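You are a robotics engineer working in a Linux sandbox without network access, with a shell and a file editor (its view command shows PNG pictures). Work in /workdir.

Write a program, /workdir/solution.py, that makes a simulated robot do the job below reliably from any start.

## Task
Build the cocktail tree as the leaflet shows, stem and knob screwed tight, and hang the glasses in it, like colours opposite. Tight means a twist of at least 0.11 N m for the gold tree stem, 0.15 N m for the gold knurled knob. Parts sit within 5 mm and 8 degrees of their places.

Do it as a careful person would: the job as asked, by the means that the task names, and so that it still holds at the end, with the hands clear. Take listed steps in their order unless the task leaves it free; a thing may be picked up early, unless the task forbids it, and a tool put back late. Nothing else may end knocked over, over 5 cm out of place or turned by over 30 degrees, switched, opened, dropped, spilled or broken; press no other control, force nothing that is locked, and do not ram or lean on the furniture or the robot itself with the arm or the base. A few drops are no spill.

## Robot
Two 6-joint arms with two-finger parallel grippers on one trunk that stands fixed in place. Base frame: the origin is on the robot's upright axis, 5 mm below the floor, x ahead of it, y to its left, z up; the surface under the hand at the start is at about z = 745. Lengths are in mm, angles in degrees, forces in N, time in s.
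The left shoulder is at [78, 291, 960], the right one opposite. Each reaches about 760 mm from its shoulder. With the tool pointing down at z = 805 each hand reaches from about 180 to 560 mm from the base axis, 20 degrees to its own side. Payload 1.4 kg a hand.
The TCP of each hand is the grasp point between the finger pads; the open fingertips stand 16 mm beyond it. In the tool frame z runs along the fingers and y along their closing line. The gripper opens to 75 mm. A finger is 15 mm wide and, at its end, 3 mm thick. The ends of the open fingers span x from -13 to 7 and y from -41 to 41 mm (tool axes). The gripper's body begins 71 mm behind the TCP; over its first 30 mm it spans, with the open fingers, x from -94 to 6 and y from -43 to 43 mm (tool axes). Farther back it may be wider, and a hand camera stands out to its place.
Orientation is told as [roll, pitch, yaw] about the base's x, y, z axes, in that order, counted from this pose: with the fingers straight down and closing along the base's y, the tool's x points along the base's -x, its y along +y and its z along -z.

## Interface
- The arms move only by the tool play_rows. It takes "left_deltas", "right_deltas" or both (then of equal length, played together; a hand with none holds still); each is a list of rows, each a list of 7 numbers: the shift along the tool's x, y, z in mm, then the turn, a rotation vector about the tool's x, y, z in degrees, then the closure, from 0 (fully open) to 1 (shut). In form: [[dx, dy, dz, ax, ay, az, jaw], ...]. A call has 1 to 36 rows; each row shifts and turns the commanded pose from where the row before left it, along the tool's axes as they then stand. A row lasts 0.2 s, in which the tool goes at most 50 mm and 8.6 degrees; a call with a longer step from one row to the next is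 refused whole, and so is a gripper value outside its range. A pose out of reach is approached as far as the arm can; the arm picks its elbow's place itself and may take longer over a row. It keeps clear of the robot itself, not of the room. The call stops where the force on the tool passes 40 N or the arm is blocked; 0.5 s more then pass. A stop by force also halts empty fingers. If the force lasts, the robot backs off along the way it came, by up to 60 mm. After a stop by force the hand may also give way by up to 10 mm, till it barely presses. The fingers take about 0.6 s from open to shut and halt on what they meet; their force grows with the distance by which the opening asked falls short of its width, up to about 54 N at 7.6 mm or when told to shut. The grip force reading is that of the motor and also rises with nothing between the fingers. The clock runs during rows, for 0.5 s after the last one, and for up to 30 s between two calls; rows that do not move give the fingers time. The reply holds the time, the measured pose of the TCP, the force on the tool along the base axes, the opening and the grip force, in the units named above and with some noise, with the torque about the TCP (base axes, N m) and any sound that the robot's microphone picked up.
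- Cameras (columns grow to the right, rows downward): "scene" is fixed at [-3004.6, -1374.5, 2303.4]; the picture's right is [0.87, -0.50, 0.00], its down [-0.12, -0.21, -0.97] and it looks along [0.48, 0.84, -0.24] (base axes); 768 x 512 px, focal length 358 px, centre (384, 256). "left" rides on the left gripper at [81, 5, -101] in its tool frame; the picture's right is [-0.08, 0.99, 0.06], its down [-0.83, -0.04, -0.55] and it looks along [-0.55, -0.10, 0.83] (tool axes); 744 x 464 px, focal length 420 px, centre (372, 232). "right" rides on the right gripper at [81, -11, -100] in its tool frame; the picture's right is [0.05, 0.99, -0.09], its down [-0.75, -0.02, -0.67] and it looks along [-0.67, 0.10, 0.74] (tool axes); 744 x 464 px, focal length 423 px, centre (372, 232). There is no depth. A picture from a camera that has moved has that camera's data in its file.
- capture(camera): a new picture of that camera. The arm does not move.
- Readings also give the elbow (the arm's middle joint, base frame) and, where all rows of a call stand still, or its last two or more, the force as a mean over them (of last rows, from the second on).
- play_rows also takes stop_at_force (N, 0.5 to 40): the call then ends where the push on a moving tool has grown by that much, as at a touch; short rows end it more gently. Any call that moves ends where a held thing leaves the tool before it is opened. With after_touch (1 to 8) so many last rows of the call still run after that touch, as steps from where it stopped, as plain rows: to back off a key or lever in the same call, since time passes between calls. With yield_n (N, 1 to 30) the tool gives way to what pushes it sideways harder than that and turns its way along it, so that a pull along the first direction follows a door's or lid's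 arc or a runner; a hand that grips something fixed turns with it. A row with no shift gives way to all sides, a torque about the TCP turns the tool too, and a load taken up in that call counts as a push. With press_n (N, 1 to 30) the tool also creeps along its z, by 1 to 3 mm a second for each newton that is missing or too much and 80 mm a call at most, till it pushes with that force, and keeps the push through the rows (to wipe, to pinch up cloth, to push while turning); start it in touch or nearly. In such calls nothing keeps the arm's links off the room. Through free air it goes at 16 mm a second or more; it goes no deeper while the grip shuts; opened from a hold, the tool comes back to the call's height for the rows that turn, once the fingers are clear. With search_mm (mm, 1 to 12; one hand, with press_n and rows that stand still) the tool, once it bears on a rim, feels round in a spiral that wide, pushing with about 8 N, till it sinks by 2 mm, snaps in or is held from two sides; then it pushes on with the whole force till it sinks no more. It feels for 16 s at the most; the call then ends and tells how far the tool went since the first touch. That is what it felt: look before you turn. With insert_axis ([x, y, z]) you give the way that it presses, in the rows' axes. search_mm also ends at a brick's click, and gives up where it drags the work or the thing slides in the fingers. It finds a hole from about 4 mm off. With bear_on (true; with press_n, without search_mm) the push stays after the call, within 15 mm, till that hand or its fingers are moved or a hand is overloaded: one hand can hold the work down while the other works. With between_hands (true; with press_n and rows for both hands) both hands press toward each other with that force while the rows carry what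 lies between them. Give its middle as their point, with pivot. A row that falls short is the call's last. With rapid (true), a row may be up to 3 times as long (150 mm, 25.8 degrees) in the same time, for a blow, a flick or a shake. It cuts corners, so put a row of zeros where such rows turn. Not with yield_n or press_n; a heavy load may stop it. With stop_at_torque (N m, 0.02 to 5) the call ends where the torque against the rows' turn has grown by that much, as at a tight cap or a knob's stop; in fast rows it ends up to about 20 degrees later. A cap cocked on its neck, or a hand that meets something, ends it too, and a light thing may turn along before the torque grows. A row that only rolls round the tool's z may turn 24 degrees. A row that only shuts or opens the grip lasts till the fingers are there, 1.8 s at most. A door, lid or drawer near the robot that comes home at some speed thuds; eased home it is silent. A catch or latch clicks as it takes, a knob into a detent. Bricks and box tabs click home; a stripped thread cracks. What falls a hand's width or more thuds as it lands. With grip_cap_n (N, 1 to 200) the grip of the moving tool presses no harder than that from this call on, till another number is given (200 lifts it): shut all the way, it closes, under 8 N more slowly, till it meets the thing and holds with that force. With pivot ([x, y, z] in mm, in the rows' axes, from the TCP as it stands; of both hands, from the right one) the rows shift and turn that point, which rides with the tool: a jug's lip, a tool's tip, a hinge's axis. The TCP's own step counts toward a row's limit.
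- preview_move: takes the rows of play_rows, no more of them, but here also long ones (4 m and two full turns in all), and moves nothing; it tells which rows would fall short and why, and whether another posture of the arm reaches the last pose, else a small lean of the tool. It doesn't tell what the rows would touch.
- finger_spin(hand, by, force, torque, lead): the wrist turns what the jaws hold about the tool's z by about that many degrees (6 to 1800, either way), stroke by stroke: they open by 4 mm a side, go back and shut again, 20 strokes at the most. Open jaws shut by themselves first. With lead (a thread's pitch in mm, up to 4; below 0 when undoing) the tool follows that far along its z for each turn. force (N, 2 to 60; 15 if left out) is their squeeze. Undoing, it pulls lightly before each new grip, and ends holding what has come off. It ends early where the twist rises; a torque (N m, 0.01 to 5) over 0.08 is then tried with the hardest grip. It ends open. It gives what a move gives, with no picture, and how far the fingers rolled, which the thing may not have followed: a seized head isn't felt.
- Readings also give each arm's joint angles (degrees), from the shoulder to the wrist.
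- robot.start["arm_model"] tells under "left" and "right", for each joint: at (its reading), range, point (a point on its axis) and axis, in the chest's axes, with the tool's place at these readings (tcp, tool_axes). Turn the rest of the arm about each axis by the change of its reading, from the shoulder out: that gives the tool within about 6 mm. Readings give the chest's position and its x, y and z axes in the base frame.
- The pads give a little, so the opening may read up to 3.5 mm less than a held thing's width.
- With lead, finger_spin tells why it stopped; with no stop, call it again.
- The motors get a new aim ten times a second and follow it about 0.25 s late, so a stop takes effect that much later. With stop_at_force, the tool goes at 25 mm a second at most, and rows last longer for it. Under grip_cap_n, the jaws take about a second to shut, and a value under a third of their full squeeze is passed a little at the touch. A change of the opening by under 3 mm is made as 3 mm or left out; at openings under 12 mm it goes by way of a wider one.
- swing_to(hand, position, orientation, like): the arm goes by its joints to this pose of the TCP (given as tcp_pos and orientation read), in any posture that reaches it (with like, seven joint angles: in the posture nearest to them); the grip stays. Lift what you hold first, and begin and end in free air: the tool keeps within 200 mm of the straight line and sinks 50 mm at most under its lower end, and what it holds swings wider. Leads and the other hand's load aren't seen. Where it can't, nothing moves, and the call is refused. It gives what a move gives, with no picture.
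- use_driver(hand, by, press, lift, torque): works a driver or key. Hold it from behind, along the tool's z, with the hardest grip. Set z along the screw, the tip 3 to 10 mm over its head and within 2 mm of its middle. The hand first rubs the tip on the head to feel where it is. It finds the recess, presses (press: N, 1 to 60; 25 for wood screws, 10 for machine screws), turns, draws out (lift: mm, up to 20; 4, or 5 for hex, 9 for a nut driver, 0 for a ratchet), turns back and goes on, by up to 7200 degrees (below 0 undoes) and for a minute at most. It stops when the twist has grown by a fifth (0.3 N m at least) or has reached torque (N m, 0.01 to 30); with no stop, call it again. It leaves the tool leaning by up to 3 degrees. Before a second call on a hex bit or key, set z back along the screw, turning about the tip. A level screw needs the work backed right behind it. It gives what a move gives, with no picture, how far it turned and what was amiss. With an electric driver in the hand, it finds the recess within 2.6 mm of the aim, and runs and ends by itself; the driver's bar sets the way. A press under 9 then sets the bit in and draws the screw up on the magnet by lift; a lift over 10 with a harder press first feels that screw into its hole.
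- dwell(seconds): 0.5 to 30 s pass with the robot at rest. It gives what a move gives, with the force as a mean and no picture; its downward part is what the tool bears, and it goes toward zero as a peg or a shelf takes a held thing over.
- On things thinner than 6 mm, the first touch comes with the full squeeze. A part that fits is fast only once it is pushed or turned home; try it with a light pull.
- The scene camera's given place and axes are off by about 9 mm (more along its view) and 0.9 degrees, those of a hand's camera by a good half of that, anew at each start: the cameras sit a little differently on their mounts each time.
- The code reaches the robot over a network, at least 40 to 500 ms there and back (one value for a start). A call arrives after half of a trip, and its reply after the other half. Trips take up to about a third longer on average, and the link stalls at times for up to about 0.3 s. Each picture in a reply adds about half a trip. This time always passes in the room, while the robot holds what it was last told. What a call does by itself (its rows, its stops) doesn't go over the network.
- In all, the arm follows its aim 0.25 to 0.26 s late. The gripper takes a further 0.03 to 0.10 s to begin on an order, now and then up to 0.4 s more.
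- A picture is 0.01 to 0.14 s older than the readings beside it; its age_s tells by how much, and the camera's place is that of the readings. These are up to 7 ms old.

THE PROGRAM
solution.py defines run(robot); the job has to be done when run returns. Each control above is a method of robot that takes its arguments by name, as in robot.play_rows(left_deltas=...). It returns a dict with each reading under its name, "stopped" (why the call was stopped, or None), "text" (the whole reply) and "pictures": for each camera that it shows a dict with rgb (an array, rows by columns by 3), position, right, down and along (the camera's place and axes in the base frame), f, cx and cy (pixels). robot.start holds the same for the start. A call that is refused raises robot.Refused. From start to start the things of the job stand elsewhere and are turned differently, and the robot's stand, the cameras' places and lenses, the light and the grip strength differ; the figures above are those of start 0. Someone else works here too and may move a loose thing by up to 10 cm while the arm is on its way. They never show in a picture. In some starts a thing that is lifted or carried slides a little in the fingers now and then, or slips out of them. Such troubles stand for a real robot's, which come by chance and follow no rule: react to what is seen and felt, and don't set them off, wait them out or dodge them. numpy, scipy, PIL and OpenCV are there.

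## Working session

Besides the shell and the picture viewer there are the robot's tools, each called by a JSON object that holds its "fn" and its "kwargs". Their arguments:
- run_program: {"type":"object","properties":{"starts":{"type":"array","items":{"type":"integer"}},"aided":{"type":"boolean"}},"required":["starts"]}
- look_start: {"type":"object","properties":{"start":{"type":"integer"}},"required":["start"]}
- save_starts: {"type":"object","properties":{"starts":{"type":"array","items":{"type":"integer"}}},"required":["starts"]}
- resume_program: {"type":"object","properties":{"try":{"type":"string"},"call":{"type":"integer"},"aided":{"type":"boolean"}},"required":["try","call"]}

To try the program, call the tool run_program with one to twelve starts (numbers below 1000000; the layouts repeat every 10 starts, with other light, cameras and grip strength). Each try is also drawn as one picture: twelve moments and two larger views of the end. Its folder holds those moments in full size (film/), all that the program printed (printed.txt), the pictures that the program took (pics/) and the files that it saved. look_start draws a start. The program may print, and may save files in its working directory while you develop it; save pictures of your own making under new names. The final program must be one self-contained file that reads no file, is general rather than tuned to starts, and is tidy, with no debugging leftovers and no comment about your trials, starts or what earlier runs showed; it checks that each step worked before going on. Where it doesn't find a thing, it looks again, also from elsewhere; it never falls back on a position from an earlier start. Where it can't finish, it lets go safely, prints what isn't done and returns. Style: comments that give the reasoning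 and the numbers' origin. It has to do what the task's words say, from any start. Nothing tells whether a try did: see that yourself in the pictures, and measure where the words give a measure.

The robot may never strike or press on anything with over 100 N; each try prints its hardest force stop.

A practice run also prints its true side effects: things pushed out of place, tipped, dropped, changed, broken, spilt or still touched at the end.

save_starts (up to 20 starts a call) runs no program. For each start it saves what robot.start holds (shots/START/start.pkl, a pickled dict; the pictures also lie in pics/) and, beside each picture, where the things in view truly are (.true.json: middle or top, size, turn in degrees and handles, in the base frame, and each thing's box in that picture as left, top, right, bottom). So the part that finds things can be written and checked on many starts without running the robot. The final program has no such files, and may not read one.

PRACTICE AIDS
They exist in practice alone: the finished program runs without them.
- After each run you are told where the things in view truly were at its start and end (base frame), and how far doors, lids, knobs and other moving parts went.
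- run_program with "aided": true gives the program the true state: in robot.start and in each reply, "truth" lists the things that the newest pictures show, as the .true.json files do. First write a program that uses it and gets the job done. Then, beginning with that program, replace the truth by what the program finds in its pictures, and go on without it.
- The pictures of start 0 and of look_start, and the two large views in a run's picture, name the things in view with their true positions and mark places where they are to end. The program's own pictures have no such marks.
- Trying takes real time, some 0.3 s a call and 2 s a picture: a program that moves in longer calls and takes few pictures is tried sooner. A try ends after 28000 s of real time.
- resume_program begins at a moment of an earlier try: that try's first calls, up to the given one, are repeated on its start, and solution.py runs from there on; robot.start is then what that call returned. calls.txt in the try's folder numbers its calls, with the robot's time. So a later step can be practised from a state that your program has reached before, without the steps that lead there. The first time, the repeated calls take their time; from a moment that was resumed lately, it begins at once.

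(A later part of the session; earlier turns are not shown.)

```bash
cd /workdir; cat src/h_plan.py
```

```text
# ======================================================================================================
# Grasps
# ======================================================================================================

BACK_OFF, LIFT = 38.0, 30.0  # far enough for the fingertips to clear a part, and for a peg to clear its hole
SPIN_PINCH = np.array([-1, 0, 5.0])  # the point between the pads, in the tool frame, that holds a screw's head
FINGER_ROOM = 7.0  # each finger passes the part at this distance
MOVE_COST = 6.0  # each further pick and put is worth this much awkwardness


class Grasps:
    """The ways to hold a kind of part: tool poses in its frame, for each way and each of its symmetries."""

    def __init__(self, kind, symmetries, force):
        self.kind, self.symmetries, self.force, self.ways = kind, np.array(symmetries), force, []

    def add(self, point, closing, width, pitches, depths, cost, role="", start=-Z):
        """Pinches `point` along `closing`, `depths` beyond the TCP, with the tool pitched from `start`."""
        for pitch, depth in itertools.product(pitches, depths):
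            approach = rot(pitch * closing) @ unit(start - closing * (closing @ start))
            R = np.c_[np.cross(closing, approach), closing, approach]
            tool = pose(R, point - R @ [-1, 0, depth])
            # The blades widen behind the pads and must not meet a thicker piece of the part first.
            points = apply(inv(tool), np.vstack([self.kind.shape.points, self.kind.skin]))
            if hand_shape(width + 1).distance((points[:, None] + box((-3, 3), [0], [-3])).reshape(-1, 3)).min() > 0:
                self.ways.append((tool, width, cost + 0.01 * max(depth, 0) ** 2, role))  # the tips hold less surely
        return self.gather()

    def gather(self):
        tools, self.width, self.cost, self.role = map(np.array, zip(*self.ways))
        self.tools = self.symmetries @ tools[:, None]
        return self

    def askew(self):
        """The same ways with the hand turned by up to 28 degrees; the closing fingers turn the part square."""
        grasps, tools, turns = copy.copy(self), self.tools, np.vstack([circle(8) * 14, circle(12) * 28])
        if self.kind is STEM:  # its pin may also be taken with one finger beneath it, which leaves little play
            tools, turns = tools[:, ::6], np.vstack([turns, circle(16) * 22])
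        elif self.kind.shape.is_round:
            tools = tools[:, ::12]  # those that close level
        elif self.kind is HUB:
            turns = turns[:8]  # turned farther, it would not pass between the fingers
        skews = np.array([pose(p=8 * Z) @ pose(rot([a, 0, b])) @ pose(p=-8 * Z) for a, b, _ in turns])
        grasps.tools = (tools[:, :, None] @ skews).reshape(len(tools), -1, 4, 4)
        grasps.width = self.width + np.where(self.role == "end on", 0, 10)
        return grasps

    def with_actual(self, thing, others=True):
        """These ways and, last, the one in which the thing is seen to sit in the hand."""
        grasps = Grasps(self.kind, self.symmetries, self.force)
        _, width, _, role = self.ways[thing.way]
        if role == "spin" and thing.local[2, 2] > -np.cos(12 * DEG):
            role = ""
        grasps.ways = self.ways * others + [(inv(thing.local), width, 0, role)]
        return grasps.gather()


def opening_for(width):
    return min(75, round(width + 2 * FINGER_ROOM))


def make_grasps():
    """Roles: "seat" may put the part in its place, "spin" holds it along its axis, "rake" lengthens the hand."""
    turns = [pose(rot(a * Z)) for a in range(0, 360, 15)]
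    all_round, slanted = range(0, 360, 15), [s * a for s in (-1, 1) for a in (30, 36, 42, 46, 50, 55, 60, 65)]
    across = [s * a for s in (-1, 1) for a in (70, 80, 90, 100, 110, 120, 128, 135, 139)]
    glass = Grasps(PINK_GLASS, turns, 12).add(Z * 55, Y, 56, range(-70, 71, 10), [0], 0, "seat")
    glass.add(Z * 65, Y, 56, (-71, -67, -63), [8], 1, "seat")  # these reach farthest
    glass.add(Z * 50, Y, 56, [s * a for s in (-1, 1) for a in (85, 100, 115, 130)], [0], 0.5)
    hub = Grasps(HUB, turns[::6] + [turn @ pose(rot(180 * X), Z * HUB_HEIGHT) for turn in turns[::6]], 25)
    hub.add(Z * HUB_HEIGHT / 2, Y, 56, range(-90, 90, 9), [3, 6, 9], 0, "seat")
    for side in (-1, 1):
        hub.add(Z * HUB_HEIGHT / 2 + [16 * side, 0, 5], -side * Y, 56, (-52, -47, -40), [9], 1, "seat")
    stem = Grasps(STEM, turns, 200).add(Z * 58, Y, 22.2, slanted + across, [0, 4, 8], 0)  # at its centre of mass
    stem.add(Z * 139, Y, 10, [0], [5, 11], 4, "end on")  # by its pin, if no more of it can be reached
    knob = Grasps(KNOB, turns, 30).add(Z * 29, Y, 22.2, slanted + across, [4, 7.5, 10], 0)
    for side in (-1, 1):
        knob.add(Z * 22.5, side * Z, 45, [0], [7, 10], 1.5, start=X)  # end to end
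    for pitch in (-6, -3, 0, 3, 6):
        stem.add(Z * 119, Y, 36, [pitch], [5], abs(pitch) / 3, "spin")
        knob.add(Z * 28, Y, 22.2, [pitch], [5], abs(pitch) / 3, "spin")
    branch = Grasps(BRANCH, [np.eye(4)], 200)
    for side in (-1, 1):
        for x, cost in ((1, 1.5), (14, 0.4), (26, 0), (40, 0.5)):
            branch.add(np.array([x, 0, 7]), side * Y, 11, all_round, [2, 6, 10.5], cost, "seat")
            branch.add(np.array([x, 0, 8]), side * Y, 11, [-side * 14 - a for a in (50, 53, 56)], [10.5], cost, "seat")
        # For a branch that lies on its back:
        branch.add(np.array([14, 0, 3.5]), side * Y, 11, (0, 20, 35, 43, -20, -35, -43), [11], 1, start=Z)
        for x in (25, 42):
            branch.add(np.array([x, 0, 7]), side * Z, 14, all_round, [6, 10], 0.5, start=Y)
        for a in (35, 50, 70, 90, 110, 130, 145):  # across the ring, closing level as the branch lies on the table
            closing = side * unit(np.cross(rot(a * Z) @ Y, BRANCH.rests[0][0][2]))
            branch.add(RING_MIDDLE - 4 * Z, closing, 53.2, range(0, 360, 10), [9], 1.2)
        for out in circle(8)[[0, 1, 2, 6, 7]]:  # by the ring's wall; a flat finger in its curve needs 10 mm
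            branch.add(RING_MIDDLE - 4 * Z + 22 * out, side * out, 10, all_round, [11], 2.5)
    branch.add(np.array([1, 0, 8]), Y, 11, (-64, -67, -70), [9], 2, "rake")
    foot = Grasps(FOOT, turns, 200).add(Z * 36, Y, 8, [-60, -57, -54, *range(-50, 51, 10)], [10, 12], 0)
    return {PINK_GLASS: glass, PURPLE_GLASS: glass, HUB: hub, STEM: stem, KNOB: knob, BRANCH: branch, FOOT: foot}


GRASPS = make_grasps()


def squared_up(kind, T):
    """A round part's pose with its y axis level, so that one of its grasps closes level too."""
    if kind.shape.is_round and abs(T[2, 2]) < 0.9:
        return pose(frame(T[:3, 2], Z), T[:3, 3])
    return T


def backed_off(tools, by=BACK_OFF):
    return tools @ pose(p=-by * Z)


def awkwardness(arm, tools, joints):
    """Prefers joints away from their ends, fingers that close level, a tool that points down and a camera that sees."""
    return 3 * reach_cost(joints) + 2 * tools[..., 2, 1] ** 2 + 0.6 * (1 + tools[..., 2, 2]) + MOVE_COST * arm.dazzled


def grasp_costs(obstacles, grasps, T, allowed=True):
    """Cost of each (way, symmetry) of taking a part at T, or of leaving it there; inf where that cannot be done."""
    arm, tools = obstacles.arm, T @ grasps.tools
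    cost = np.full(tools.shape[:2], np.inf)
    index = np.nonzero(np.reshape(allowed, (-1, 1)) & above_table(tools, grasps, obstacles.height))
    tools, way = tools[index], index[0]
    joints = arm.joints_for(np.stack([tools, backed_off(tools, 0.6 * BACK_OFF), pose(p=0.6 * LIFT * Z) @ tools]))
    found = awkwardness(arm, tools, joints).mean(0) + obstacles.stigma(tools)
    for width in set(grasps.width[way]):
        some = np.isfinite(found) & (grasps.width[way] == width)
        if some.any():
            wide, narrow = hand_spheres(opening_for(width)), hand_spheres(round(width))
            gap = np.min([obstacles.of_hand(tools[some], np.vstack([wide, narrow[:24], wide[::3] - [0, 0, 25, 0]])),
                          obstacles.of_hand(pose(p=LIFT * Z) @ tools[some], wide[-39:]),
                          *(obstacles.of_links(Posture(arm, q[some])) for q in joints)], axis=0)
            roofed = obstacles.of_hand(pose(p=80 * Z) @ tools[some], wide[-9:] + [0, 0, 0, 20]) < 0  # by the branches
            found[some] += np.where(gap < 1, np.inf, 2 / np.maximum(gap, 1)) + 8 * roofed
    cost[index] = found
    return cost


def taking(obstacles, kind, T, allowed=True):
    """The grasps by which a part at T is taken, and their costs: square ones if any will do."""
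    grasps = GRASPS[kind]
    costs = grasp_costs(obstacles, grasps, T, allowed)
    stands = kind.shape.is_round and T[2, 2] > 0.9
    if costs.min() > 6 and not stands and kind not in GLASSES:  # a glass's light grip does not turn it square
        askew = grasp_costs(obstacles, grasps.askew, T, allowed) + 4
        if askew.min() < costs.min():
            return grasps.askew, askew
    return grasps, costs


def above_table(tools, grasps, height):
    """A quick first test of grasps: the hand's outermost corners keep off the table."""
    corners = np.array([[6, 0, 16], [-6, 0, 16], [-20, 0, 0], [-100, 25, -55], [104, 0, -96]])
    lowest = tools[..., 2, 3] + (tools[..., 2, :3:2] @ corners[:, ::2].T - abs(tools[..., 2, 1:2]) * (
        corners[:, 1] + np.minimum(grasps.width / 2 + FINGER_ROOM, 37.5)[:, None, None])).min(-1)
    return (lowest > height) & (tools[..., 2, 2] < -0.1)


# ======================================================================================================
# Getting a part into the right hand the right way round, if need be by way of the table
# ======================================================================================================


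class Stop:
    """A pose in which a part is let go, and the one in which it then comes to rest."""

    def __init__(self, release, rest=None):
        self.release, self.rest = release, release if rest is None else rest
        self.cost, self.suits = 0.0, lambda rest: True


def room_around(world, points, leave_out=()):
    """Distance on the table from each point to the nearest thing, reserved place or table edge."""
    room = np.minimum(world.table_margin(points) - 15, points[:, 0] - 180)
    for thing in world.things:
        if thing not in leave_out:
            room = np.minimum(room, cKDTree(apply(thing.T, thing.kind.bulk[::3])[:, :2]).query(points[:, :2])[0])
    for centre, radius in world.reserved:
        room = np.minimum(room, norm(points[:, :2] - centre[:2], axis=1) - radius)
    return room


def table_stops(world, thing):
    """Free places within easy reach, with the poses in which the part may be left there."""
    kind, grid = thing.kind, box(range(220, 700, 20), range(-760, 761, 20), [world.height])
    room = room_around(world, grid, [thing])
    for other in world.loose(*PARTS):  # a hand that reaches far lies low, and needs the table free before the part
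        base = world.nearest_arm(other.middle).base
        if other is not thing and norm((other.middle - base)[:2]) > 620:
            room = np.minimum(room, norm((grid - other.middle - 120 * unit(base - other.middle))[:, :2], axis=1) - 30)
    far = np.min([norm((grid - arm.base)[:, :2], axis=1) for arm in world.arms], axis=0)
    merit, spots = np.where((room > 40) & (far < 640), np.minimum(room, 100) - abs(far - 380) / 5, -np.inf), []
    while len(spots) < 16 and np.isfinite(merit.max()):
        spots.append(grid[merit.argmax()])
        merit[norm(grid - spots[-1], axis=1) < 110] = -np.inf
    R, height = kind.rests[0]
    manners = [(R, R, height)]
    if kind in (STEM, KNOB):
        manners.append((kind.rests[1][0], *kind.rests[1]))
    if kind is BRANCH:  # let go when rolled by 35 degrees it sinks onto peg and ring; it would balance at 60
        manners += [(rot(9 * Y) @ rot(roll * X), R, height) for roll in (-35, 35) if thing.T[2, 2] < 0.9]
        if thing.T[2, 2] < -0.3:  # from its back it goes end over end onto its ring, and tips onto its peg
            manners += [(rot(66 * Y), R, height)]
    R = squared_up(kind, thing.T)[:3, :3]
    if thing.parent is world.table and all(angle_between(R[2], resting[2]) > 20 for _, resting, _ in manners):
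        manners.append((R, R, -(kind.shape.points @ R[2]).min()))  # just as it lies now
    stops = []
    for spot, (released, resting, height) in itertools.product(spots, manners):
        period = 1 if kind.shape.is_round and resting[2, 2] > 0.99 else kind.period
        lowest = kind.shape.points[(kind.shape.points @ released[2]).argmin()]  # it tips over this point
        release = pose(released, resting @ lowest * [1, 1, 0] - released @ lowest)
        for yaw in range(0, period, 15 if kind is HUB else 30):
            turn = pose(rot(yaw * Z), spot) @ pose(p=-(resting @ kind.shape.middle) * [1, 1, 0])
            stops.append(Stop(turn @ release, turn @ pose(resting, Z * height)))
    skins = carried(np.array([stop.rest for stop in stops]), kind.skin)
    room = room_around(world, skins.reshape(-1, 3), [thing]).reshape(len(stops), -1).min(1)
    return [stop for stop, free in zip(stops, room) if free > 18]


class Leg:
    """One pick and put: by which arm, where to, and what each way of holding costs from then on."""

    def __init__(self, arm, stop, onward):
        self.arm, self.stop, self.onward = arm, stop, onward


def plan_leg(world, thing, goals, arms, role):
    """The first leg of the cheapest chain of picks and puts that ends with one of the arms at one of the goals."""
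    obstacles = [Obstacles(world, arm, [thing], other_arm=False) for arm in world.arms]
    grasps, holder = GRASPS[thing.kind], thing.parent if thing.parent in world.arms else None
    if holder:
        grasps = grasps.with_actual(thing)
    finishing = [(arm in arms) & ((grasps.role == role) | (not role)) for arm in world.arms]
    stops, exact = [Stop(squared_up(thing.kind, thing.T))] + goals, set()
    costs = np.full((2, 2, len(stops), len(grasps.cost)), np.inf)  # by taking or putting, arm, stop and way

    def work_out(putting, a, j):
        allowed = finishing[a] if 0 < j <= len(goals) else True
        if j == 0:
            costs[0, a, 0] = taking(obstacles[a], thing.kind, stops[0].rest)[1].min(1)
        else:
            T = stops[j].release if putting else stops[j].rest
            allowed = allowed & stops[j].suits(stops[j].rest)
            costs[putting, a, j] = grasp_costs(obstacles[a], grasps, T, allowed).min(1) + stops[j].cost
        exact.add((putting, a, j))

    def guess(T, allowed=(True, True)):
        tools = T @ grasps.tools
        cost, index = np.full((2, *tools.shape[:2]), np.inf), above_table(tools, grasps, world.height + 1)
        for a, arm in enumerate(world.arms):
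            if norm((T[:3, 3] - arm.base)[:2]) < 780:
                cost[a][index] = 1.5 + awkwardness(arm, tools[index], arm.joints(tools[index]))
        return [np.where(may, c.min(1), np.inf) for may, c in zip(allowed, cost)]

    def search():
        """Value iteration on guessed costs, which are worked out properly along the best chain only."""
        for _ in range(150):
            left = np.where([0 < j <= len(goals) for j in range(len(stops))], 0, np.inf)
            for _ in range(4):
                onward = (costs[1] + left[:, None]).min(1) + grasps.cost + MOVE_COST
                left = np.minimum(left, (costs[0] + onward[:, None]).min((0, 2)))
            if np.isinf(left[0]):
                break
            chain, j = [], 0
            while left[j] > 0:
                a, way = np.unravel_index((costs[0, :, j] + onward).argmin(), onward.shape)
                chain.append((0, a, j))
                j = int((costs[1, a, :, way] + left).argmin())
                chain.append((1, a, j))
            if exact.issuperset(chain):
                _, a, j = chain[1]
                return left[0], Leg(world.arms[a], stops[j], (costs[1, a, j] + grasps.cost)[:, None])
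            for link in set(chain) - exact:
                work_out(*link)
        return np.inf, None

    for a, arm in enumerate(world.arms):
        if holder:
            costs[0, a, 0, -1] = 0 if arm is holder else np.inf
            exact.add((0, a, 0))
        else:
            work_out(0, a, 0)
    if np.isinf(costs[0, :, 0]).all() or not goals:
        return None
    costs[1, :, 1:] = np.stack([np.add(guess(goal.release, finishing), goal.cost) for goal in goals], axis=1)
    total, leg = search()
    if total > 2 * MOVE_COST + 3:
        between = table_stops(world, thing)
        stops += between
        for stop in between:
            take = guess(stop.rest)
            both = [take, take if abs(stop.release - stop.rest)[:3, :3].max() < 0.01 else guess(stop.release)]
            costs = np.concatenate([costs, np.array(both)[:, :, None]], axis=2)
        total, leg = search()
    return leg


# ======================================================================================================
# Pushing a part that lies too far away for a grasp
# ======================================================================================================

Push = collections.namedtuple("Push", "cost arm tool way")
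PUSH_LENGTHS = np.arange(0, 81, 10)
REST_PLAY = 50  # the task allows this much, and the first 10 mm of a push only take up slack
RAKE = inv(GRASPS[BRANCH].tools[GRASPS[BRANCH].role == "rake"][-2, 0])  # a branch held by its peg end
SHUT_FINGERS = np.array([(x, side * (1 + thick), z) for a, b in zip(FINGER, FINGER[1:]) for side in (-1, 1)
                         for z, back, thick in np.linspace(a, b, 7) for x in np.arange(FINGER_FRONT, back, -4)])


def plan_push(world, arm, thing, rake=None, leave_out=()):
    """The best way to set the shut fingertips, or a rake's ring, behind some bump of a thing and to push it through
    its middle, toward this arm or sideways toward the other. None if there is none."""
    points, tip, spheres = SHUT_FINGERS, 16 * Z, hand_spheres(2)
    if rake is not None:
        points, tip = apply(rake, BRANCH.bulk[::3]), apply(rake, RING_MIDDLE + [16, 0, -4])
        spheres = np.vstack([hand_spheres(11), np.pad(apply(rake, BRANCH.skin), ((0, 0), (0, 1)))])
    obstacles, body = Obstacles(world, arm, [thing, *leave_out], other_arm=False), apply(thing.T, thing.kind.bulk)
    if norm((body - arm.base)[:, :2], axis=1).min() > 780 + tip[2]:
        return None
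    # A branch that lies across the rest would topple off if pushed sideways. It is drawn by its ring, and its peg
    # may take the rest along a little.
    props = [t for t in world.loose(REST) if REST.shape.distance(apply(inv(t.T), body - 18 * Z)).min() < -5]
    middle = np.r_[(apply(thing.T, RING_MIDDLE) if props and thing.kind is BRANCH else body.mean(0))[:2], world.height]
    longest = min([REST_PLAY - t.strayed for t in props], default=np.inf)
    top = np.full((200, 200), 27.0 if props else 3.0)  # heights, in cells of 2 mm round the thing's middle

    def cells(offsets):
        return tuple(np.moveaxis(np.clip(offsets[..., :2] / 2 + 100.5, 0, 199).astype(int), -1, 0))

    np.maximum.at(top, cells(body - middle), body[:, 2] - world.height + 1)
    top = ndimage.grey_closing(top, 3)
    asides = np.repeat(range(-36, 37, 12) if thing.kind is STEM else (0,), 36)  # it rolls wherever its flank is pushed
    ways = np.resize(circle(36), (len(asides), 3))
    shifts = ways[:, None] * PUSH_LENGTHS[:, None]
    gains = np.min([norm(middle + shifts - a.base, axis=-1) for a in world.arms], axis=0)
    gains = (gains[:, :1] - gains) * ((asides == 0) | (abs(ways @ thing.T[:3, 2]) < 0.3))[:, None]
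    asides, ways, shifts, gains = (a[gains[:, -1] > (70 if props else 8)] for a in (asides, ways, shifts, gains))
    light = np.array([t in world.loose(*PARTS) + props for t in world.things if t not in (thing, arm.held, *leave_out)])
    gaps = obstacles.gaps(apply(thing.T, thing.kind.skin) + 4 * Z + shifts.reshape(-1, 1, 3), 0)[:, :len(light)]
    to_parts, to_fixed = (np.where(these, gaps, 30).min(1).reshape(gains.shape) for these in (light, ~light))
    to_edge = world.table_margin((middle + shifts).reshape(-1, 3)).reshape(gains.shape)
    free = (to_fixed > 2) & (to_edge >= np.minimum(to_edge[:, :1], 70)) & (PUSH_LENGTHS <= longest)
    free[:, 0] = True
    crowding = np.interp(np.minimum.accumulate(to_parts, axis=1), (-10, 2, 30), (8, 4, 0))  # they would be shoved too
    # Either side of each line runs another one, since the hold has to bear an aim that is a little off.
    lines = (frame(Z, ways) @ box(range(-110, 60, 2), (0, -4, 4), [0]).T).transpose(0, 2, 1)
    lines = (lines + (np.cross(Z, ways) * asides[:, None])[:, None]).reshape(len(ways), -1, 3, 3)
    best, inward = None, frame(Z, arm.base - middle)
    # Rolled by a quarter turn the camera is beside the hand, so that it can lie flat and reach far.
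    for lean, roll in itertools.product((30, 40, 48, *range(54, 79, 3)), (-90, 0, 90)):
        R = inward @ rot(lean * Y) @ DOWN @ rot(roll * Z) @ swing(tip + [TOOL_ASIDE, 0, TOOL_LENGTH], Z)
        offsets = (points - tip) @ R.T
        rests = np.array([(top[cells(line[..., None, :] + offsets)] - offsets[:, 2]).max(-1) for line in lines])
        ahead = np.lib.stride_tricks.sliding_window_view(np.pad(rests, ((0, 0), (0, 10), (0, 0)), "edge"), 11, axis=1)
        climbs, bumps = (ahead.max(-1) - rests).min(-1), (ahead > rests[..., None] + 2.5).argmax(-1)
        roomy = ndimage.minimum_filter1d(climbs, 7, axis=1) > 2.5  # it would come down clear even if 6 mm off
        holds = np.minimum(ndimage.minimum_filter1d(climbs, 3, axis=1), 8) + 3 * roomy
        follows = np.interp(np.ptp(bumps, axis=-1), (2, 5), (1, 0.35))  # a face that is met at a slant slides by
        if rake is not None:  # the smooth ring rides over a low bump
            follows *= np.interp(climbs, (9, 16), (0.1, 1))
        else:  # on a flat top the fingertips hold by friction
            flat = ndimage.morphological_gradient(rests, (1, 9, 5))[..., 0] < 1.5
            holds[flat & (rests.min(-1) > top.min() + 9)] = 2.6
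        if thing.kind in GLASSES:  # pushed higher up, it would tip over
            holds[~roomy | (rests[..., 0] > rests.min() + 3)] = 0
        j, i = np.nonzero(holds > 2.5)
        tools = poses(R, middle + lines[j, i, 0] + rests[j, i, :1] * Z - R @ tip)
        course = poses(np.eye(3), shifts[j]) @ tools[:, None]
        joints = arm.joints_for(course)
        fine = np.cumprod(np.isfinite(reach_cost(joints)) & free[j], axis=1) > 0
        if fine[:, 3].any():
            fine[fine] = np.minimum(obstacles.of_hand(course[fine], spheres),
                                    obstacles.of_links(Posture(arm, joints[fine]))) > 1
            end = np.cumprod(fine, axis=1).sum(1) - 1
            costs = reach_cost(joints[:, 0]) + obstacles.stigma(tools) + norm(lines[j, i, 0], axis=-1) / 30
            costs += crowding[j, end] - holds[j, i] / 4 - follows[j, i] * gains[j, end] / 8
            costs[(end < 3) | (gains[j, end] < 8)] = np.inf
            k = costs.argmin()
            if costs[k] < (best.cost if best else np.inf):
                best = Push(costs[k], arm, tools[k], shifts[j[k], end[k]])
    return best
```

```bash
cd /workdir; cat src/i_handling.py; cat dev/har.py; cat dev/t1.py; ls runs/056_start12/ck | sort -n | tr '\n' ' '
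```

```text
# ======================================================================================================
# Looking, picking and putting down
# ======================================================================================================

PARKED = np.array([-15, -25, 100, 65, 90, 0.0])  # the hand high over its own side


class Handler(Rig):
    def __init__(self, robot):
        super().__init__(robot)
        self.attempted, self.lost_at, self.balks = None, None, 0

    def park(self, arm, away_from=(0, 0, 0)):
        """Takes the hand out of the way, and farther outward if the other one has to work close by."""
        joints = PARKED - [45 * (norm(Posture(arm, PARKED).tool[:3, 3] - away_from) < 230), 0, 0, 0, 0, 0]
        off = arm.joints(arm.read) - joints
        if not (off[0] < 5 and norm(off[1:]) < 8):
            self.travel(arm, joints)
            self.anchor(arm)

    def go(self, arm, T):
        """Travels to the true pose T, with the other arm out of the way."""
        self.park(self.other(arm), T[:3, 3])
        self.travel(arm, arm.joints_for(T))

    def viewpoint(self, arm, marks, distances, elevations, subjects, shunned):
        """The best (cost, joints) from which the arm's camera sees the marks, away from the shunned eye points."""
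        # The clear part of the picture lies between its top edge, 29 degrees from its middle, and the fingertips.
        slant = (angle_between(arm.camera.local[:3, 2], Z) - 29 + 36) / 2
        sight, tools, costs = rot(-slant * Y) @ Z, [], []
        for azimuth, (i, distance), (k, elevation) in itertools.product(
                range(-170, 180, 10), enumerate(distances), enumerate(elevations)):
            R = rot(azimuth * Z) @ rot((elevation + slant - 90) * Y) @ DOWN
            tools.append(pose(R, marks.mean(0) - R @ (distance * sight + arm.camera.local[:3, 3])))
            costs.append(0.7 * (i + k) + 12 * arm.dazzled)
        joints, eyes = arm.joints_for(np.array(tools)), carried(np.array(tools), arm.camera.local[None, :3, 3])[:, 0]
        costs += 2 * reach_cost(joints) + np.nan_to_num(norm((joints - arm.joints(arm.read)) * LEVER, axis=1)) / 900
        costs += np.nan_to_num(np.clip(joints[:, 0] - 65, 0, None)) / 12  # across the trunk, the arms hem each other in
        for eye in shunned:
            costs += 4 * np.clip(1 - norm(eyes - eye, axis=1) / 150, 0, 1)
        obstacles, best = Obstacles(self.world, arm, other_arm=self.other(arm).held is not None), (np.inf, None)
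        screens = [(shape, inv(T)) for shape, T, _ in obstacles.bodies if all(norm(T - t.T) > 0 for t in subjects)]
        order = np.argsort(costs)[:np.isfinite(costs).sum()]
        for batch in np.array_split(order, len(order) // 30 + 1):
            batch = batch[costs[batch] < best[0]]
            for index in batch[obstacles.of_postures(joints[batch], 75) > TRAVEL_MARGIN + 2] if len(batch) else ():
                hidden = [shape.entry(apply(T, eyes[index]), apply(T, marks)) < 1 for shape, T in screens]
                cost = costs[index] + 8 * np.any(hidden, axis=0).mean()
                best = min(best, (cost, joints[index]), key=lambda entry: entry[0])
        return best

    def inspect(self, marks, distances=(260, 330, 420), elevations=(62, 50, 74, 38, 28), subjects=(), shunned=()):
        """Takes a picture of some points with the empty hand that is best placed for it; returns that arm."""
        choices = [(*self.viewpoint(arm, np.atleast_2d(marks), distances, elevations, subjects, shunned), arm)
                   for arm in self.arms if not arm.held]
        cost, joints, arm = min(choices, key=lambda entry: entry[0])
        if np.isinf(cost):
            return None
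        if not self.other(arm).held:
            self.park(self.other(arm), Posture(arm, joints).tool[:3, 3])
        arm.jaw = 0.0  # what matters then shows between the fingers
        self.travel(arm, joints)
        self.look(arm)
        return arm

    def look_anew(self, thing, **view):
        self.inspect(apply(thing.T, thing.kind.skin), subjects=[thing], shunned=thing.tried_from[-4:], **view)

    def survey(self, kinds, near):
        """Looks over the table, from ever new places, until all things of the kinds are found."""
        world = self.world
        places = [(x, side * y) for x, y in ((360, 260), (330, 40), (380, 520), (560, 330), (560, 80), (220, 130),
                                             (560, 600), (720, 180), (720, 450), (230, 420), (330, 720))
                  for side in (1, -1)]
        if near is not None:
            places = [near[:2], near[:2] - [70, 0]] + sorted(places, key=lambda place: norm(place - near[:2]))
        checked, aside = [], rot(137 * len(world.elusive) * Z) @ X * 80 * bool(world.elusive)
        for place in places:
            for _ in range(4):
                unsure = [t for t in world.things if t.kind in world.lacking() and t.parent is world.table
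                          and (not t.confirmed or t.misses) and checked.count(t) < 3]
                if unsure and world.pictures > 5:
                    checked.append(min(unsure, key=lambda t: norm(t.middle[:2])))
                    self.look_anew(checked[-1])
            if not set(kinds) & set(world.lacking()) and world.pictures > 5:
                break
            self.inspect(aside + [*place, world.height], distances=(360, 300, 440))

    def hover(self, arm, T, up=0.0, back=0.0):
        """T raised or backed off as asked. Where the arm has no room for that, it leans outward or goes less far."""
        outward = np.cross(unit((T[:3, 3] - arm.base) * [1, 1, 0]), Z)
        options = np.array([nudged(backed_off(T, share * back), np.r_[share * up * Z, lean * outward])
                            for share, lean in itertools.product((1, 0.8, 0.6, 0.4), (0, 3, 6, 10))])
        joints = arm.joints_for(options)
        fine = np.isfinite(reach_cost(joints))
        if not fine.any():
            raise Trouble(f"the {arm.name} arm has no room to approach")
        gaps = Obstacles(self.world, arm, other_arm=False).of_postures(joints[fine])
        return options[fine][np.argmax(gaps > min(0, gaps.max() - 3))]

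    def approach(self, arm, thing, onward):
        """Sets the open fingers round a thing in the best of the ways with a finite onward cost; returns that way."""
        for _ in range(3):
            thing.local = squared_up(thing.kind, thing.local)
            obstacles = Obstacles(self.world, arm, [thing], other_arm=False)
            grasps, costs = taking(obstacles, thing.kind, thing.T, np.isfinite(onward).any(1))
            costs = costs + onward
            way, symmetry = np.unravel_index(costs.argmin(), costs.shape)
            if np.isinf(costs[way, symmetry]):
                raise Trouble(f"the {thing.kind.name} cannot be taken as planned")
            planned = self.attempted = thing.T @ grasps.tools[way, symmetry]
            arm.jaw = 1 - max(opening_for(grasps.width[way]), 45) / 75
            self.go(arm, self.hover(arm, planned, back=BACK_OFF + 12))
            self.look(arm)  # someone may have moved it meanwhile
            if thing.seen_in != self.world.pictures:
                self.freely(arm, self.line(arm, self.hover(arm, arm.T, up=25, back=40), 25))
                self.look(arm)
            if thing.seen_in != self.world.pictures:
                thing.misses, self.lost_at = max(1, thing.misses), thing.middle
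                raise Trouble(f"the {thing.kind.name} is not where it was")
            tool = thing.T @ grasps.tools[way, symmetry]
            if norm(step_between(planned, tool)) < 9:
                arm.jaw = 1 - opening_for(grasps.width[way]) / 75
                self.move(arm, self.hover(arm, tool, back=22), within=2.5)
                self.move(arm, tool, 8, within=1.3)
                return way
        raise Trouble(f"the {thing.kind.name} does not stay put")

    def pick(self, arm, thing, onward):
        grasps = GRASPS[thing.kind]
        thing.way = self.approach(arm, thing, onward)
        width, local = grasps.width[thing.way], inv(arm.T) @ thing.T
        self.shut(arm, grasps.force)
        if not width - 5 < arm.opening < width + 5:  # the pads give by up to 3.5 mm
            self.withdraw(arm, width)
            raise Trouble(f"the fingers did not close properly on the {thing.kind.name}")
        # The closing fingers centre the thing and turn it square to them, unless it is a ring held edge to edge.
        meant = min((inv(tool) for tool in grasps.tools[thing.way]), key=lambda T: norm(step_between(T, local)))
        off = local @ inv(meant)
        if thing.kind is BRANCH and width > 50:
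            local = shifted(local, -apply(local, RING_MIDDLE - 4 * Z) * Y)
        else:
            local = pose(rot(rotvec(off) * Y), off[:3, 3] * [1, 0, 1]) @ meant
        arm.held = thing
        self.world.attach(thing, arm, local, about_pads(local, (1.5, 0.6, 1.5), (1.5, 4, 1.5)))
        self.move(arm, self.hover(arm, arm.T, up=LIFT), 8)
        self.check_hold(arm)

    def lost_load(self, arm):
        """Whether the fingers have shut on nothing where a thing was; it then has to be found again."""
        thing = arm.held
        if thing is None or arm.opening > GRASPS[thing.kind].width[thing.way] / 2 - 2:
            return False
        arm.held, self.lost_at = None, arm.T[:3, 3]
        self.world.forget(thing)
        return True

    def check_hold(self, arm, watcher=None):
        """Makes sure that the hand still has its load, and sees how it sits."""
        thing = arm.held
        if self.lost_load(arm):
            raise Trouble(f"the {thing.kind.name} slipped out of the fingers")
        self.world.loosen(thing, about_pads(thing.local, (0.5, 0.15, 0.5), (0.3, 1.2, 0.3)))
        self.look(arm)
        if watcher:
            self.look(watcher)

    def tool_for(self, arm, T):
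        """The best tool pose that has the load at T, or None."""
        grasps = GRASPS[arm.held.kind].with_actual(arm.held, others=False)
        costs = grasp_costs(Obstacles(self.world, arm, other_arm=False, slack=2), grasps, T)[0]
        return T @ grasps.tools[0, costs.argmin()] if np.isfinite(costs.min()) else None

    @staticmethod
    def aligned(arm, tool, T):
        """The tool pose near the given one that has the load, as it now sits in the hand, at T."""
        load = tool @ arm.held.local
        if arm.held.kind.shape.is_round:
            T = pose(swing(load[:3, 2], T[:3, 2]) @ load[:3, :3], T[:3, 3])
        else:
            T = min(T @ GRASPS[arm.held.kind].symmetries, key=lambda option: norm(step_between(option, load)[3:]))
        return T @ inv(arm.held.local)

    def withdraw(self, arm, width):
        self.open(arm, opening_for(max(width, arm.opening)))
        self.move(arm, self.hover(arm, arm.T, back=BACK_OFF), 12)

    def put_down(self, arm, stop, tool):
        world, thing = self.world, arm.held
        release, rest = (inv(world.table.T) @ T for T in (stop.release, stop.rest))
        self.go(arm, self.hover(arm, tool, up=LIFT))
        self.check_hold(arm)
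        if room_around(world, apply(stop.rest, thing.kind.skin), [thing]).min() < 6:
            raise Trouble(f"the place for the {thing.kind.name} is no longer free")
        # Each time that it is held up on its way down, the load is taken to hang lower than the pictures say.
        tool = shifted(self.aligned(arm, tool, world.table.T @ release), 6 * min(self.balks, 4) * Z)
        self.balks += 1
        self.move(arm, shifted(tool, 6 * Z), 10, within=2)
        self.balks = 0
        self.move(arm, shifted(tool, -4 * Z), 3)  # the soft joints take up what is too much
        if norm(step_between(release, rest)[3:]) > 45:
            self.ease_over(arm, step_between(release, rest)[3:])
        arm.held = None
        world.attach(thing, world.table, rest, spread((6, 6, 1), (2, 2, 8)))
        self.withdraw(arm, arm.opening)
        self.look(arm)

    def ease_over(self, arm, turn):
        """Follows a load that stands on end as it tips by `turn`. Held lightly, it swivels between the pads."""
        points = apply(arm.held.T, arm.held.kind.shape.points)
        edge, pads = points[points[:, 2].argmin()], arm.T @ pose(p=11 * Z)
        upright = rotvec(swing(pads[:3, 2], -Z))  # the hand rises as its fingertips sink
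        self.shut(arm, 8)
        for share in np.linspace(0, 1, 6)[1:]:
            at = edge + rot(share * turn) @ (pads[:3, 3] - edge) - 3 * Z
            self.move(arm, pose(rot(0.7 * share * upright) @ pads[:3, :3], at) @ pose(p=-11 * Z), 6)

    def fetch(self, thing, goals, arms, role):
        """Gets a thing into a hand that can bring it to one of the goals. Returns the arm, goal and tool pose."""
        for _ in range(6):
            stops = goals()
            leg = plan_leg(self.world, thing, stops, arms, role)
            if leg is None:
                raise NoWay(thing)
            if not leg.arm.held:
                self.pick(leg.arm, thing, leg.onward)
            tool = self.attempted = self.tool_for(leg.arm, leg.stop.release)
            if tool is not None:
                if leg.stop in stops:
                    return leg.arm, leg.stop, tool
                self.put_down(leg.arm, leg.stop, tool)
        raise Trouble(f"the {thing.kind.name} would not come right in the hand")

    def lay_down(self, arm):
        """Puts the load on a free place within easy reach as it hangs in the fingers, and lets it settle as it will."""
        world, thing = self.world, arm.held
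        grid = box(range(220, 640, 30), range(-720, 721, 30), [world.height])
        room = np.minimum(room_around(world, grid, [thing]), thing.kind.shape.radius + 30)
        cost = norm(grid - thing.middle, axis=1) + 2 * abs(norm((grid - arm.base)[:, :2], axis=1) - 420) - 10 * room
        downward = rotvec(swing(arm.T[:3, 2], -Z))  # a hand that lies flat would meet the table before its load
        spots = grid[np.argsort(cost)[:80]]
        for share, spot, yaw in itertools.product((0, 0.25, 0.5, 1), spots, (0, 45, -45, 90, -90)):
            R = rot(yaw * Z) @ rot(share * downward) @ thing.T[:3, :3]
            stop = Stop(pose(R, spot - [*(R @ thing.kind.shape.middle)[:2], (thing.kind.shape.points @ R[2]).min()]))
            tool = self.attempted = self.tool_for(arm, stop.release)
            if tool is not None:
                return self.put_down(arm, stop, tool)
        raise Trouble(f"there is no place to put the {thing.kind.name} down")

    def push(self, arm, thing):
        """Pushes a thing nearer with the fingertips or the branch that they hold."""
        for above in (False, True):  # the push is planned once more when the hand is above the thing
            if arm.held:
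                self.check_hold(arm)
            elif above:
                self.look(arm)
            push = plan_push(self.world, arm, thing, arm.held.local if arm.held else None)
            if thing.misses or not push:
                raise Trouble(f"the {thing.kind.name} cannot be pushed as planned")
            tall = apply(thing.T, thing.kind.skin)[:, 2].max() - self.world.height
            arm.jaw, self.attempted = 1.0 if arm.held else 0.98 if above else 0.4, push.tool
            self.go(arm, self.hover(arm, push.tool, up=tall + (8 if above else 22)))
        self.move(arm, shifted(push.tool, (tall + 4 if thing.kind in GLASSES else 14) * Z), 8, within=2)
        lag = arm.lag
        for _ in range(5):  # until friction is overcome, or the hand bears on something
            if arm.T[2, 3] > push.tool[2, 3] + 1 and norm(arm.lag - lag) < HELD_UP:
                self.move(arm, push.tool, 4)
        self.freely(arm, [shifted(arm.aim, push.way * k / 19 - 2 * Z) for k in range(20)])  # bearing on with 1 or 2 N
        self.relax(arm)
        before, places = self.world.remoteness(thing), {t: t.middle for t in self.world.loose(REST)}
        self.world.shove(thing, (arm.T[:3, 3] - push.tool[:3, 3]) * [0.8, 0.8, 0], 15)
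        self.move(arm, shifted(arm.T, 3 * Z - 14 * unit(push.way)), 5)  # out from under a glass's bowl
        self.move(arm, self.hover(arm, arm.T, up=70), 10)
        self.look(arm)
        if thing.seen_in != self.world.pictures:
            self.look_anew(thing)
        for other, place in places.items():
            other.strayed += norm(other.middle - place)
        if self.world.remoteness(thing) > before - 4:
            self.world.unlucky.append(push.tool)
"""dev harness"""
import sys,os,pickle,time,traceback,functools,io
os.environ['OPENBLAS_NUM_THREADS']='1'
import sol as S
from sol import *
from dbg import overlay
cv2.setNumThreads(1)
np.set_printoptions(precision=1,suppress=True,linewidth=200)
LOG=None; N=[0]; CLK=[0]; TRUTH=[None]
def log(*a):
    global LOG
    if LOG is None: LOG=open('dev.txt','w')
    print(f'[{N[0]} {CLK[0]:.0f}]',*a,file=LOG,flush=True)
def say(*a): print(f'[{N[0]}]',*a); log('##',*a)
class P(pickle.Pickler):
    def persistent_id(s,o):
        if isinstance(o,S.Kind): return S.KINDS.index(o)
        if isinstance(o,Wrap): return 'robot'
        if isinstance(o,S.Fit): return 'none'
class U(pickle.Unpickler):
    robot=None
    def persistent_load(s,i): return s.robot if i=='robot' else None if i=='none' else S.KINDS[i]
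def dump(o,p):
    with open(p,'wb') as f: P(f).dump(o)
def load(p,robot=None):
    u=U(open(p,'rb')); u.robot=robot; return u.load()
def checkpoint(rig,tag=''):
    os.makedirs('ck',exist_ok=True); dump(rig,f'ck/{N[0]}.pkl'); log('CHECKPOINT',tag)
class Wrap:
    def __init__(s,robot): s._r=robot; s.start=robot.start; s.Refused=robot.Refused
    def __getattr__(s,name):
        def f(**k):
            r=getattr(s._r,name)(**k); N[0]+=1; CLK[0]=r.get('clock',CLK[0]); s.last=r
            if r.get('truth'): TRUTH[0]=r['truth']
            if name!='capture':
                h=k.get('hand') or ('left' if 'left_deltas' in k else 'right'); rows=k.get(h+'_deltas')
                log(h[0],*([len(rows),np.sum(rows,0)[:6],round(rows[-1][6],2)] if rows else []),{a:b for a,b in k.items() if 'deltas' not in a and a!='hand'} or '','->',np.array(r[h+'_tcp_pos']),np.array(r[h+'_orientation']),'F',np.array(r[h+'_contact_force']),'t',r[h+'_ft_torque'][2],'w',r[h+'_width'],r[h+'_gripper_force'],'STOP '+r['stopped'] if r['stopped'] else '',*[l for l in r['text'].split('\n') if not l.startswith(('left','right','chest','head','clock','truth'))])
            return r
        return f
_see=S.World.see
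def see(s,arm,data):
    os.makedirs('ov',exist_ok=True); n=s.pictures+1
    w,nw=s.white,s.not_white; s.white,s.not_white=w.astype(np.uint8),nw.astype(np.uint8)
    dump((s,arm,{**data,'rgb':cv2.imencode('.png',data['rgb'],[cv2.IMWRITE_PNG_COMPRESSION,1])[1]}),f'ov/{n}.pkl'); s.white,s.not_white=w,nw
    before={t:t.local.copy() for t in s.things}; t0=time.process_time()
    v=_see(s,arm,data)
    cv2.imwrite(f'ov/{n}.jpg',overlay(S,v)[...,::-1],[cv2.IMWRITE_JPEG_QUALITY,92])
    o=[]
    for t in s.things:
        nm=t.kind.name.replace('branch rest','rest')[:4]
        if t not in before: o.append(f'NEW {nm}{t.middle}')
        elif t is arm.held or norm(step_between(before[t],t.local))>4: o.append(f'{"HELD " if t is arm.held else ""}{nm}{step_between(before[t],t.local)}'+(f' s{t.fit.support:.2f}/{t.fit.share:.2f}' if t.seen_in==n else ' unseen'))
        elif t.misses: o.append(f'{nm} m{t.misses}')
    o+=[f'GONE {t.kind.name}' for t in before if t not in s.things]
    log(f'PIC {n} {arm.name[0]} {time.process_time()-t0:.1f}s',sum(t.seen_in==n for t in s.things),'; '.join(o))
    return v
def hook(): S.World.see=see
def trace(cls,*names):
    for n in names:
        def mk(f,n):
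            def g(s,*a,**k):
                log('>>',n,*[x.name if isinstance(x,(Arm,Kind)) else f'{x.kind.name}{x.middle}' if isinstance(x,Thing) else f'stop{x.rest[:3,3]}{x.release[:3,2]}' if isinstance(x,Stop) else x if isinstance(x,np.ndarray) and x.size<4 else '' for x in a]); return f(s,*a,**k)
            return g
        setattr(cls,n,mk(getattr(cls,n),n))
def resume(robot,run,call):
    N[0]=call; return load(f'/workdir/runs/{run}/ck/{call}.pkl',Wrap(robot))
def tr(name): return [(*[int(x) for x in t['centre']],int(t['yaw']),t['tilt']) for t in TRUTH[0] if name in t['name']]
def extra(r): return [l for l in r['text'].split('\n') if not l.startswith(('left','right','chest','head','clock','truth'))]
def alltrace():
    hook(); trace(Handler,'pick','put_down','look_anew','fetch'); trace(Builder,'draw_foot','set_aside','push','rake_in','ease_over','make_way','lay_down','verify')
    f=Builder.press_home
    def ph(s,arm,slot,*a):
        rel=lambda:np.r_[(inv(s.place_of(slot))@arm.held.T)[:3,3],(inv(s.place_of(slot))@arm.held.T)[:2,2]/DEG]
        b=rel(); r=f(s,arm,slot,*a); log('## press',slot,b,'->',rel(),r); return r
    Builder.press_home=ph
    f2=Builder.steer
    def st(s,arm,*a):
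        l=(arm.aim-arm.read)[:3,3]; r=f2(s,arm,*a); log('## steer',round(norm((arm.aim-arm.read)[:3,3]-l),1),r); return r
    Builder.steer=st
    f3=Builder.run_down
    def rd(s,arm,*a):
        b=apply(arm.T,SPIN_PINCH); r=f3(s,arm,*a); log('## run_down',round(norm(apply(arm.T,SPIN_PINCH)-b),1),round(r,2)); return r
    Builder.run_down=rd
def drive(robot,H=None,most=4):
    tr_=[]
    ns=Builder.next_step
    def step(s,*a): checkpoint(s); return ns(s,*a)
    Builder.next_step=step
    sb=Builder.setback
    def setback(s,t): log('## TROUBLE',t,[f'{f.name}:{f.lineno}' for f in traceback.extract_tb(t.__traceback__) if 'sol' in f.filename][2:]); print(N[0],end=' '); sb(s,t); tr_.append(len(s.tree)); assert tr_.count(len(s.tree))<most,'enough'
    Builder.setback=setback
    H=H or Builder(Wrap(robot))
    try: H.build(); H.finish()
    except AssertionError: pass
    except Exception: say(traceback.format_exc()[-300:])
    say('END',len(H.tree),'pics',H.world.pictures,'cpu',round(time.process_time()))
def startno(): return int(os.getcwd().split('start')[-1])
def until_stem():
    def f(*a): raise AssertionError
    Builder.insert=f
def tumble(robot,kinds):
    """lets parts go in odd poses just above the table, then has them set right again"""
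    rng=np.random.default_rng(startno()); todo=list(kinds); state=[0]
    def step(s,free):
        w=s.world; held=next((a.held for a in s.arms if a.held),None)
        assert todo
        kind=todo[0]; s.find([kind],held)
        if s.site is None: s.choose_site(); w.reserved=[]
        if state[0]==0:
            t=held or min(w.loose(kind),key=w.remoteness)
            def stops():
                o=[]
                for st in table_stops(w,t)[::3]:
                    R=rot(rng.uniform(0,360)*Z)@(rot(104*Y) if kind is BRANCH else rot(rng.uniform(50,70)*Y))
                    o.append(Stop(pose(R,[*st.rest[:2,3],w.height-(kind.shape.points@R[2]).min()])))
                return [x for x in o if w.table_margin(x.rest[None,:3,3])[0]>130]
            arm,st,tool=s.fetch(t,stops,s.arms,''); lk=Rig.look; Rig.look=lambda r,a:lk(r,a) if a.held else None
            try: s.put_down(arm,st,tool)
            finally: Rig.look=lk
            s.lost_at=t.middle; w.forget(t); s.move(arm,s.hover(arm,arm.T,up=60),10); state[0]=1; s.old=list(w.things); say('tumbled',kind.name)
        else:
            t=held or min([t for t in w.loose(kind)],key=lambda t:t.T[2,2]+2*(t in s.old)); say('found',kind.name,t.T[2,:3].round(2))
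            if state[0]<5 and t.T[2,2]<.9:
                state[0]+=1
                s.put_down(*s.fetch(t,lambda:[x for x in table_stops(w,t) if x.release[2,2]>.9],s.arms,'seat'))
            say('set right',t.T[2,:3].round(2),t.misses); todo.pop(0); state[0]=0
    Builder.next_step=step; S.PATIENCE=60; drive(robot,most=8)
def limit(n):
    ns=Builder.next_step
    def step(s,*a):
        assert N[0]<n; return ns(s,*a)
    Builder.next_step=step
Arm.dazzled=False; Thing.strayed=0.0
Handler.balks=0
World.elusive=[]
from har import *
for f in sys.argv[1:]:
    H=load('/workdir/runs/'+f.replace('.','_start').replace(':','/ck/')+'.pkl'); w=H.world; t=max(w.loose(BRANCH),key=w.remoteness); arm=w.nearest_arm(t.middle)
    ring=apply(t.T,RING_MIDDLE); print(f,ring,norm((ring-arm.base)[:2]).round())
    for rake in (None,RAKE):
        p=plan_push(w,arm,t,rake)
        if p: print('  ',round(p.cost,1),p.way,(apply(p.tool@(rake if rake is not None else np.eye(4)),RING_MIDDLE-4*Z if rake is not None else 16*Z)-ring)@frame(Z,p.way),arm.joints_for(p.tool),angle_between(p.tool[:3,2],-Z).round())
        else: print('   none')
0.pkl 78.pkl 93.pkl 114.pkl 131.pkl 153.pkl 172.pkl 192.pkl 209.pkl 221.pkl 233.pkl 238.pkl 240.pkl 242.pkl 257.pkl 277.pkl 297.pkl 319.pkl 338.pkl 359.pkl 380.pkl 398.pkl 420.pkl 441.pkl 459.pkl 480.pkl 501.pkl 522.pkl 540.pkl 561.pkl 584.pkl 602.pkl 626.pkl 648.pkl 669.pkl 690.pkl 706.pkl 728.pkl 746.pkl 768.pkl 788.pkl 809.pkl 830.pkl 852.pkl 872.pkl 894.pkl 911.pkl 934.pkl 954.pkl 975.pkl 996.pkl 1018.pkl 1042.pkl 1062.pkl 
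```

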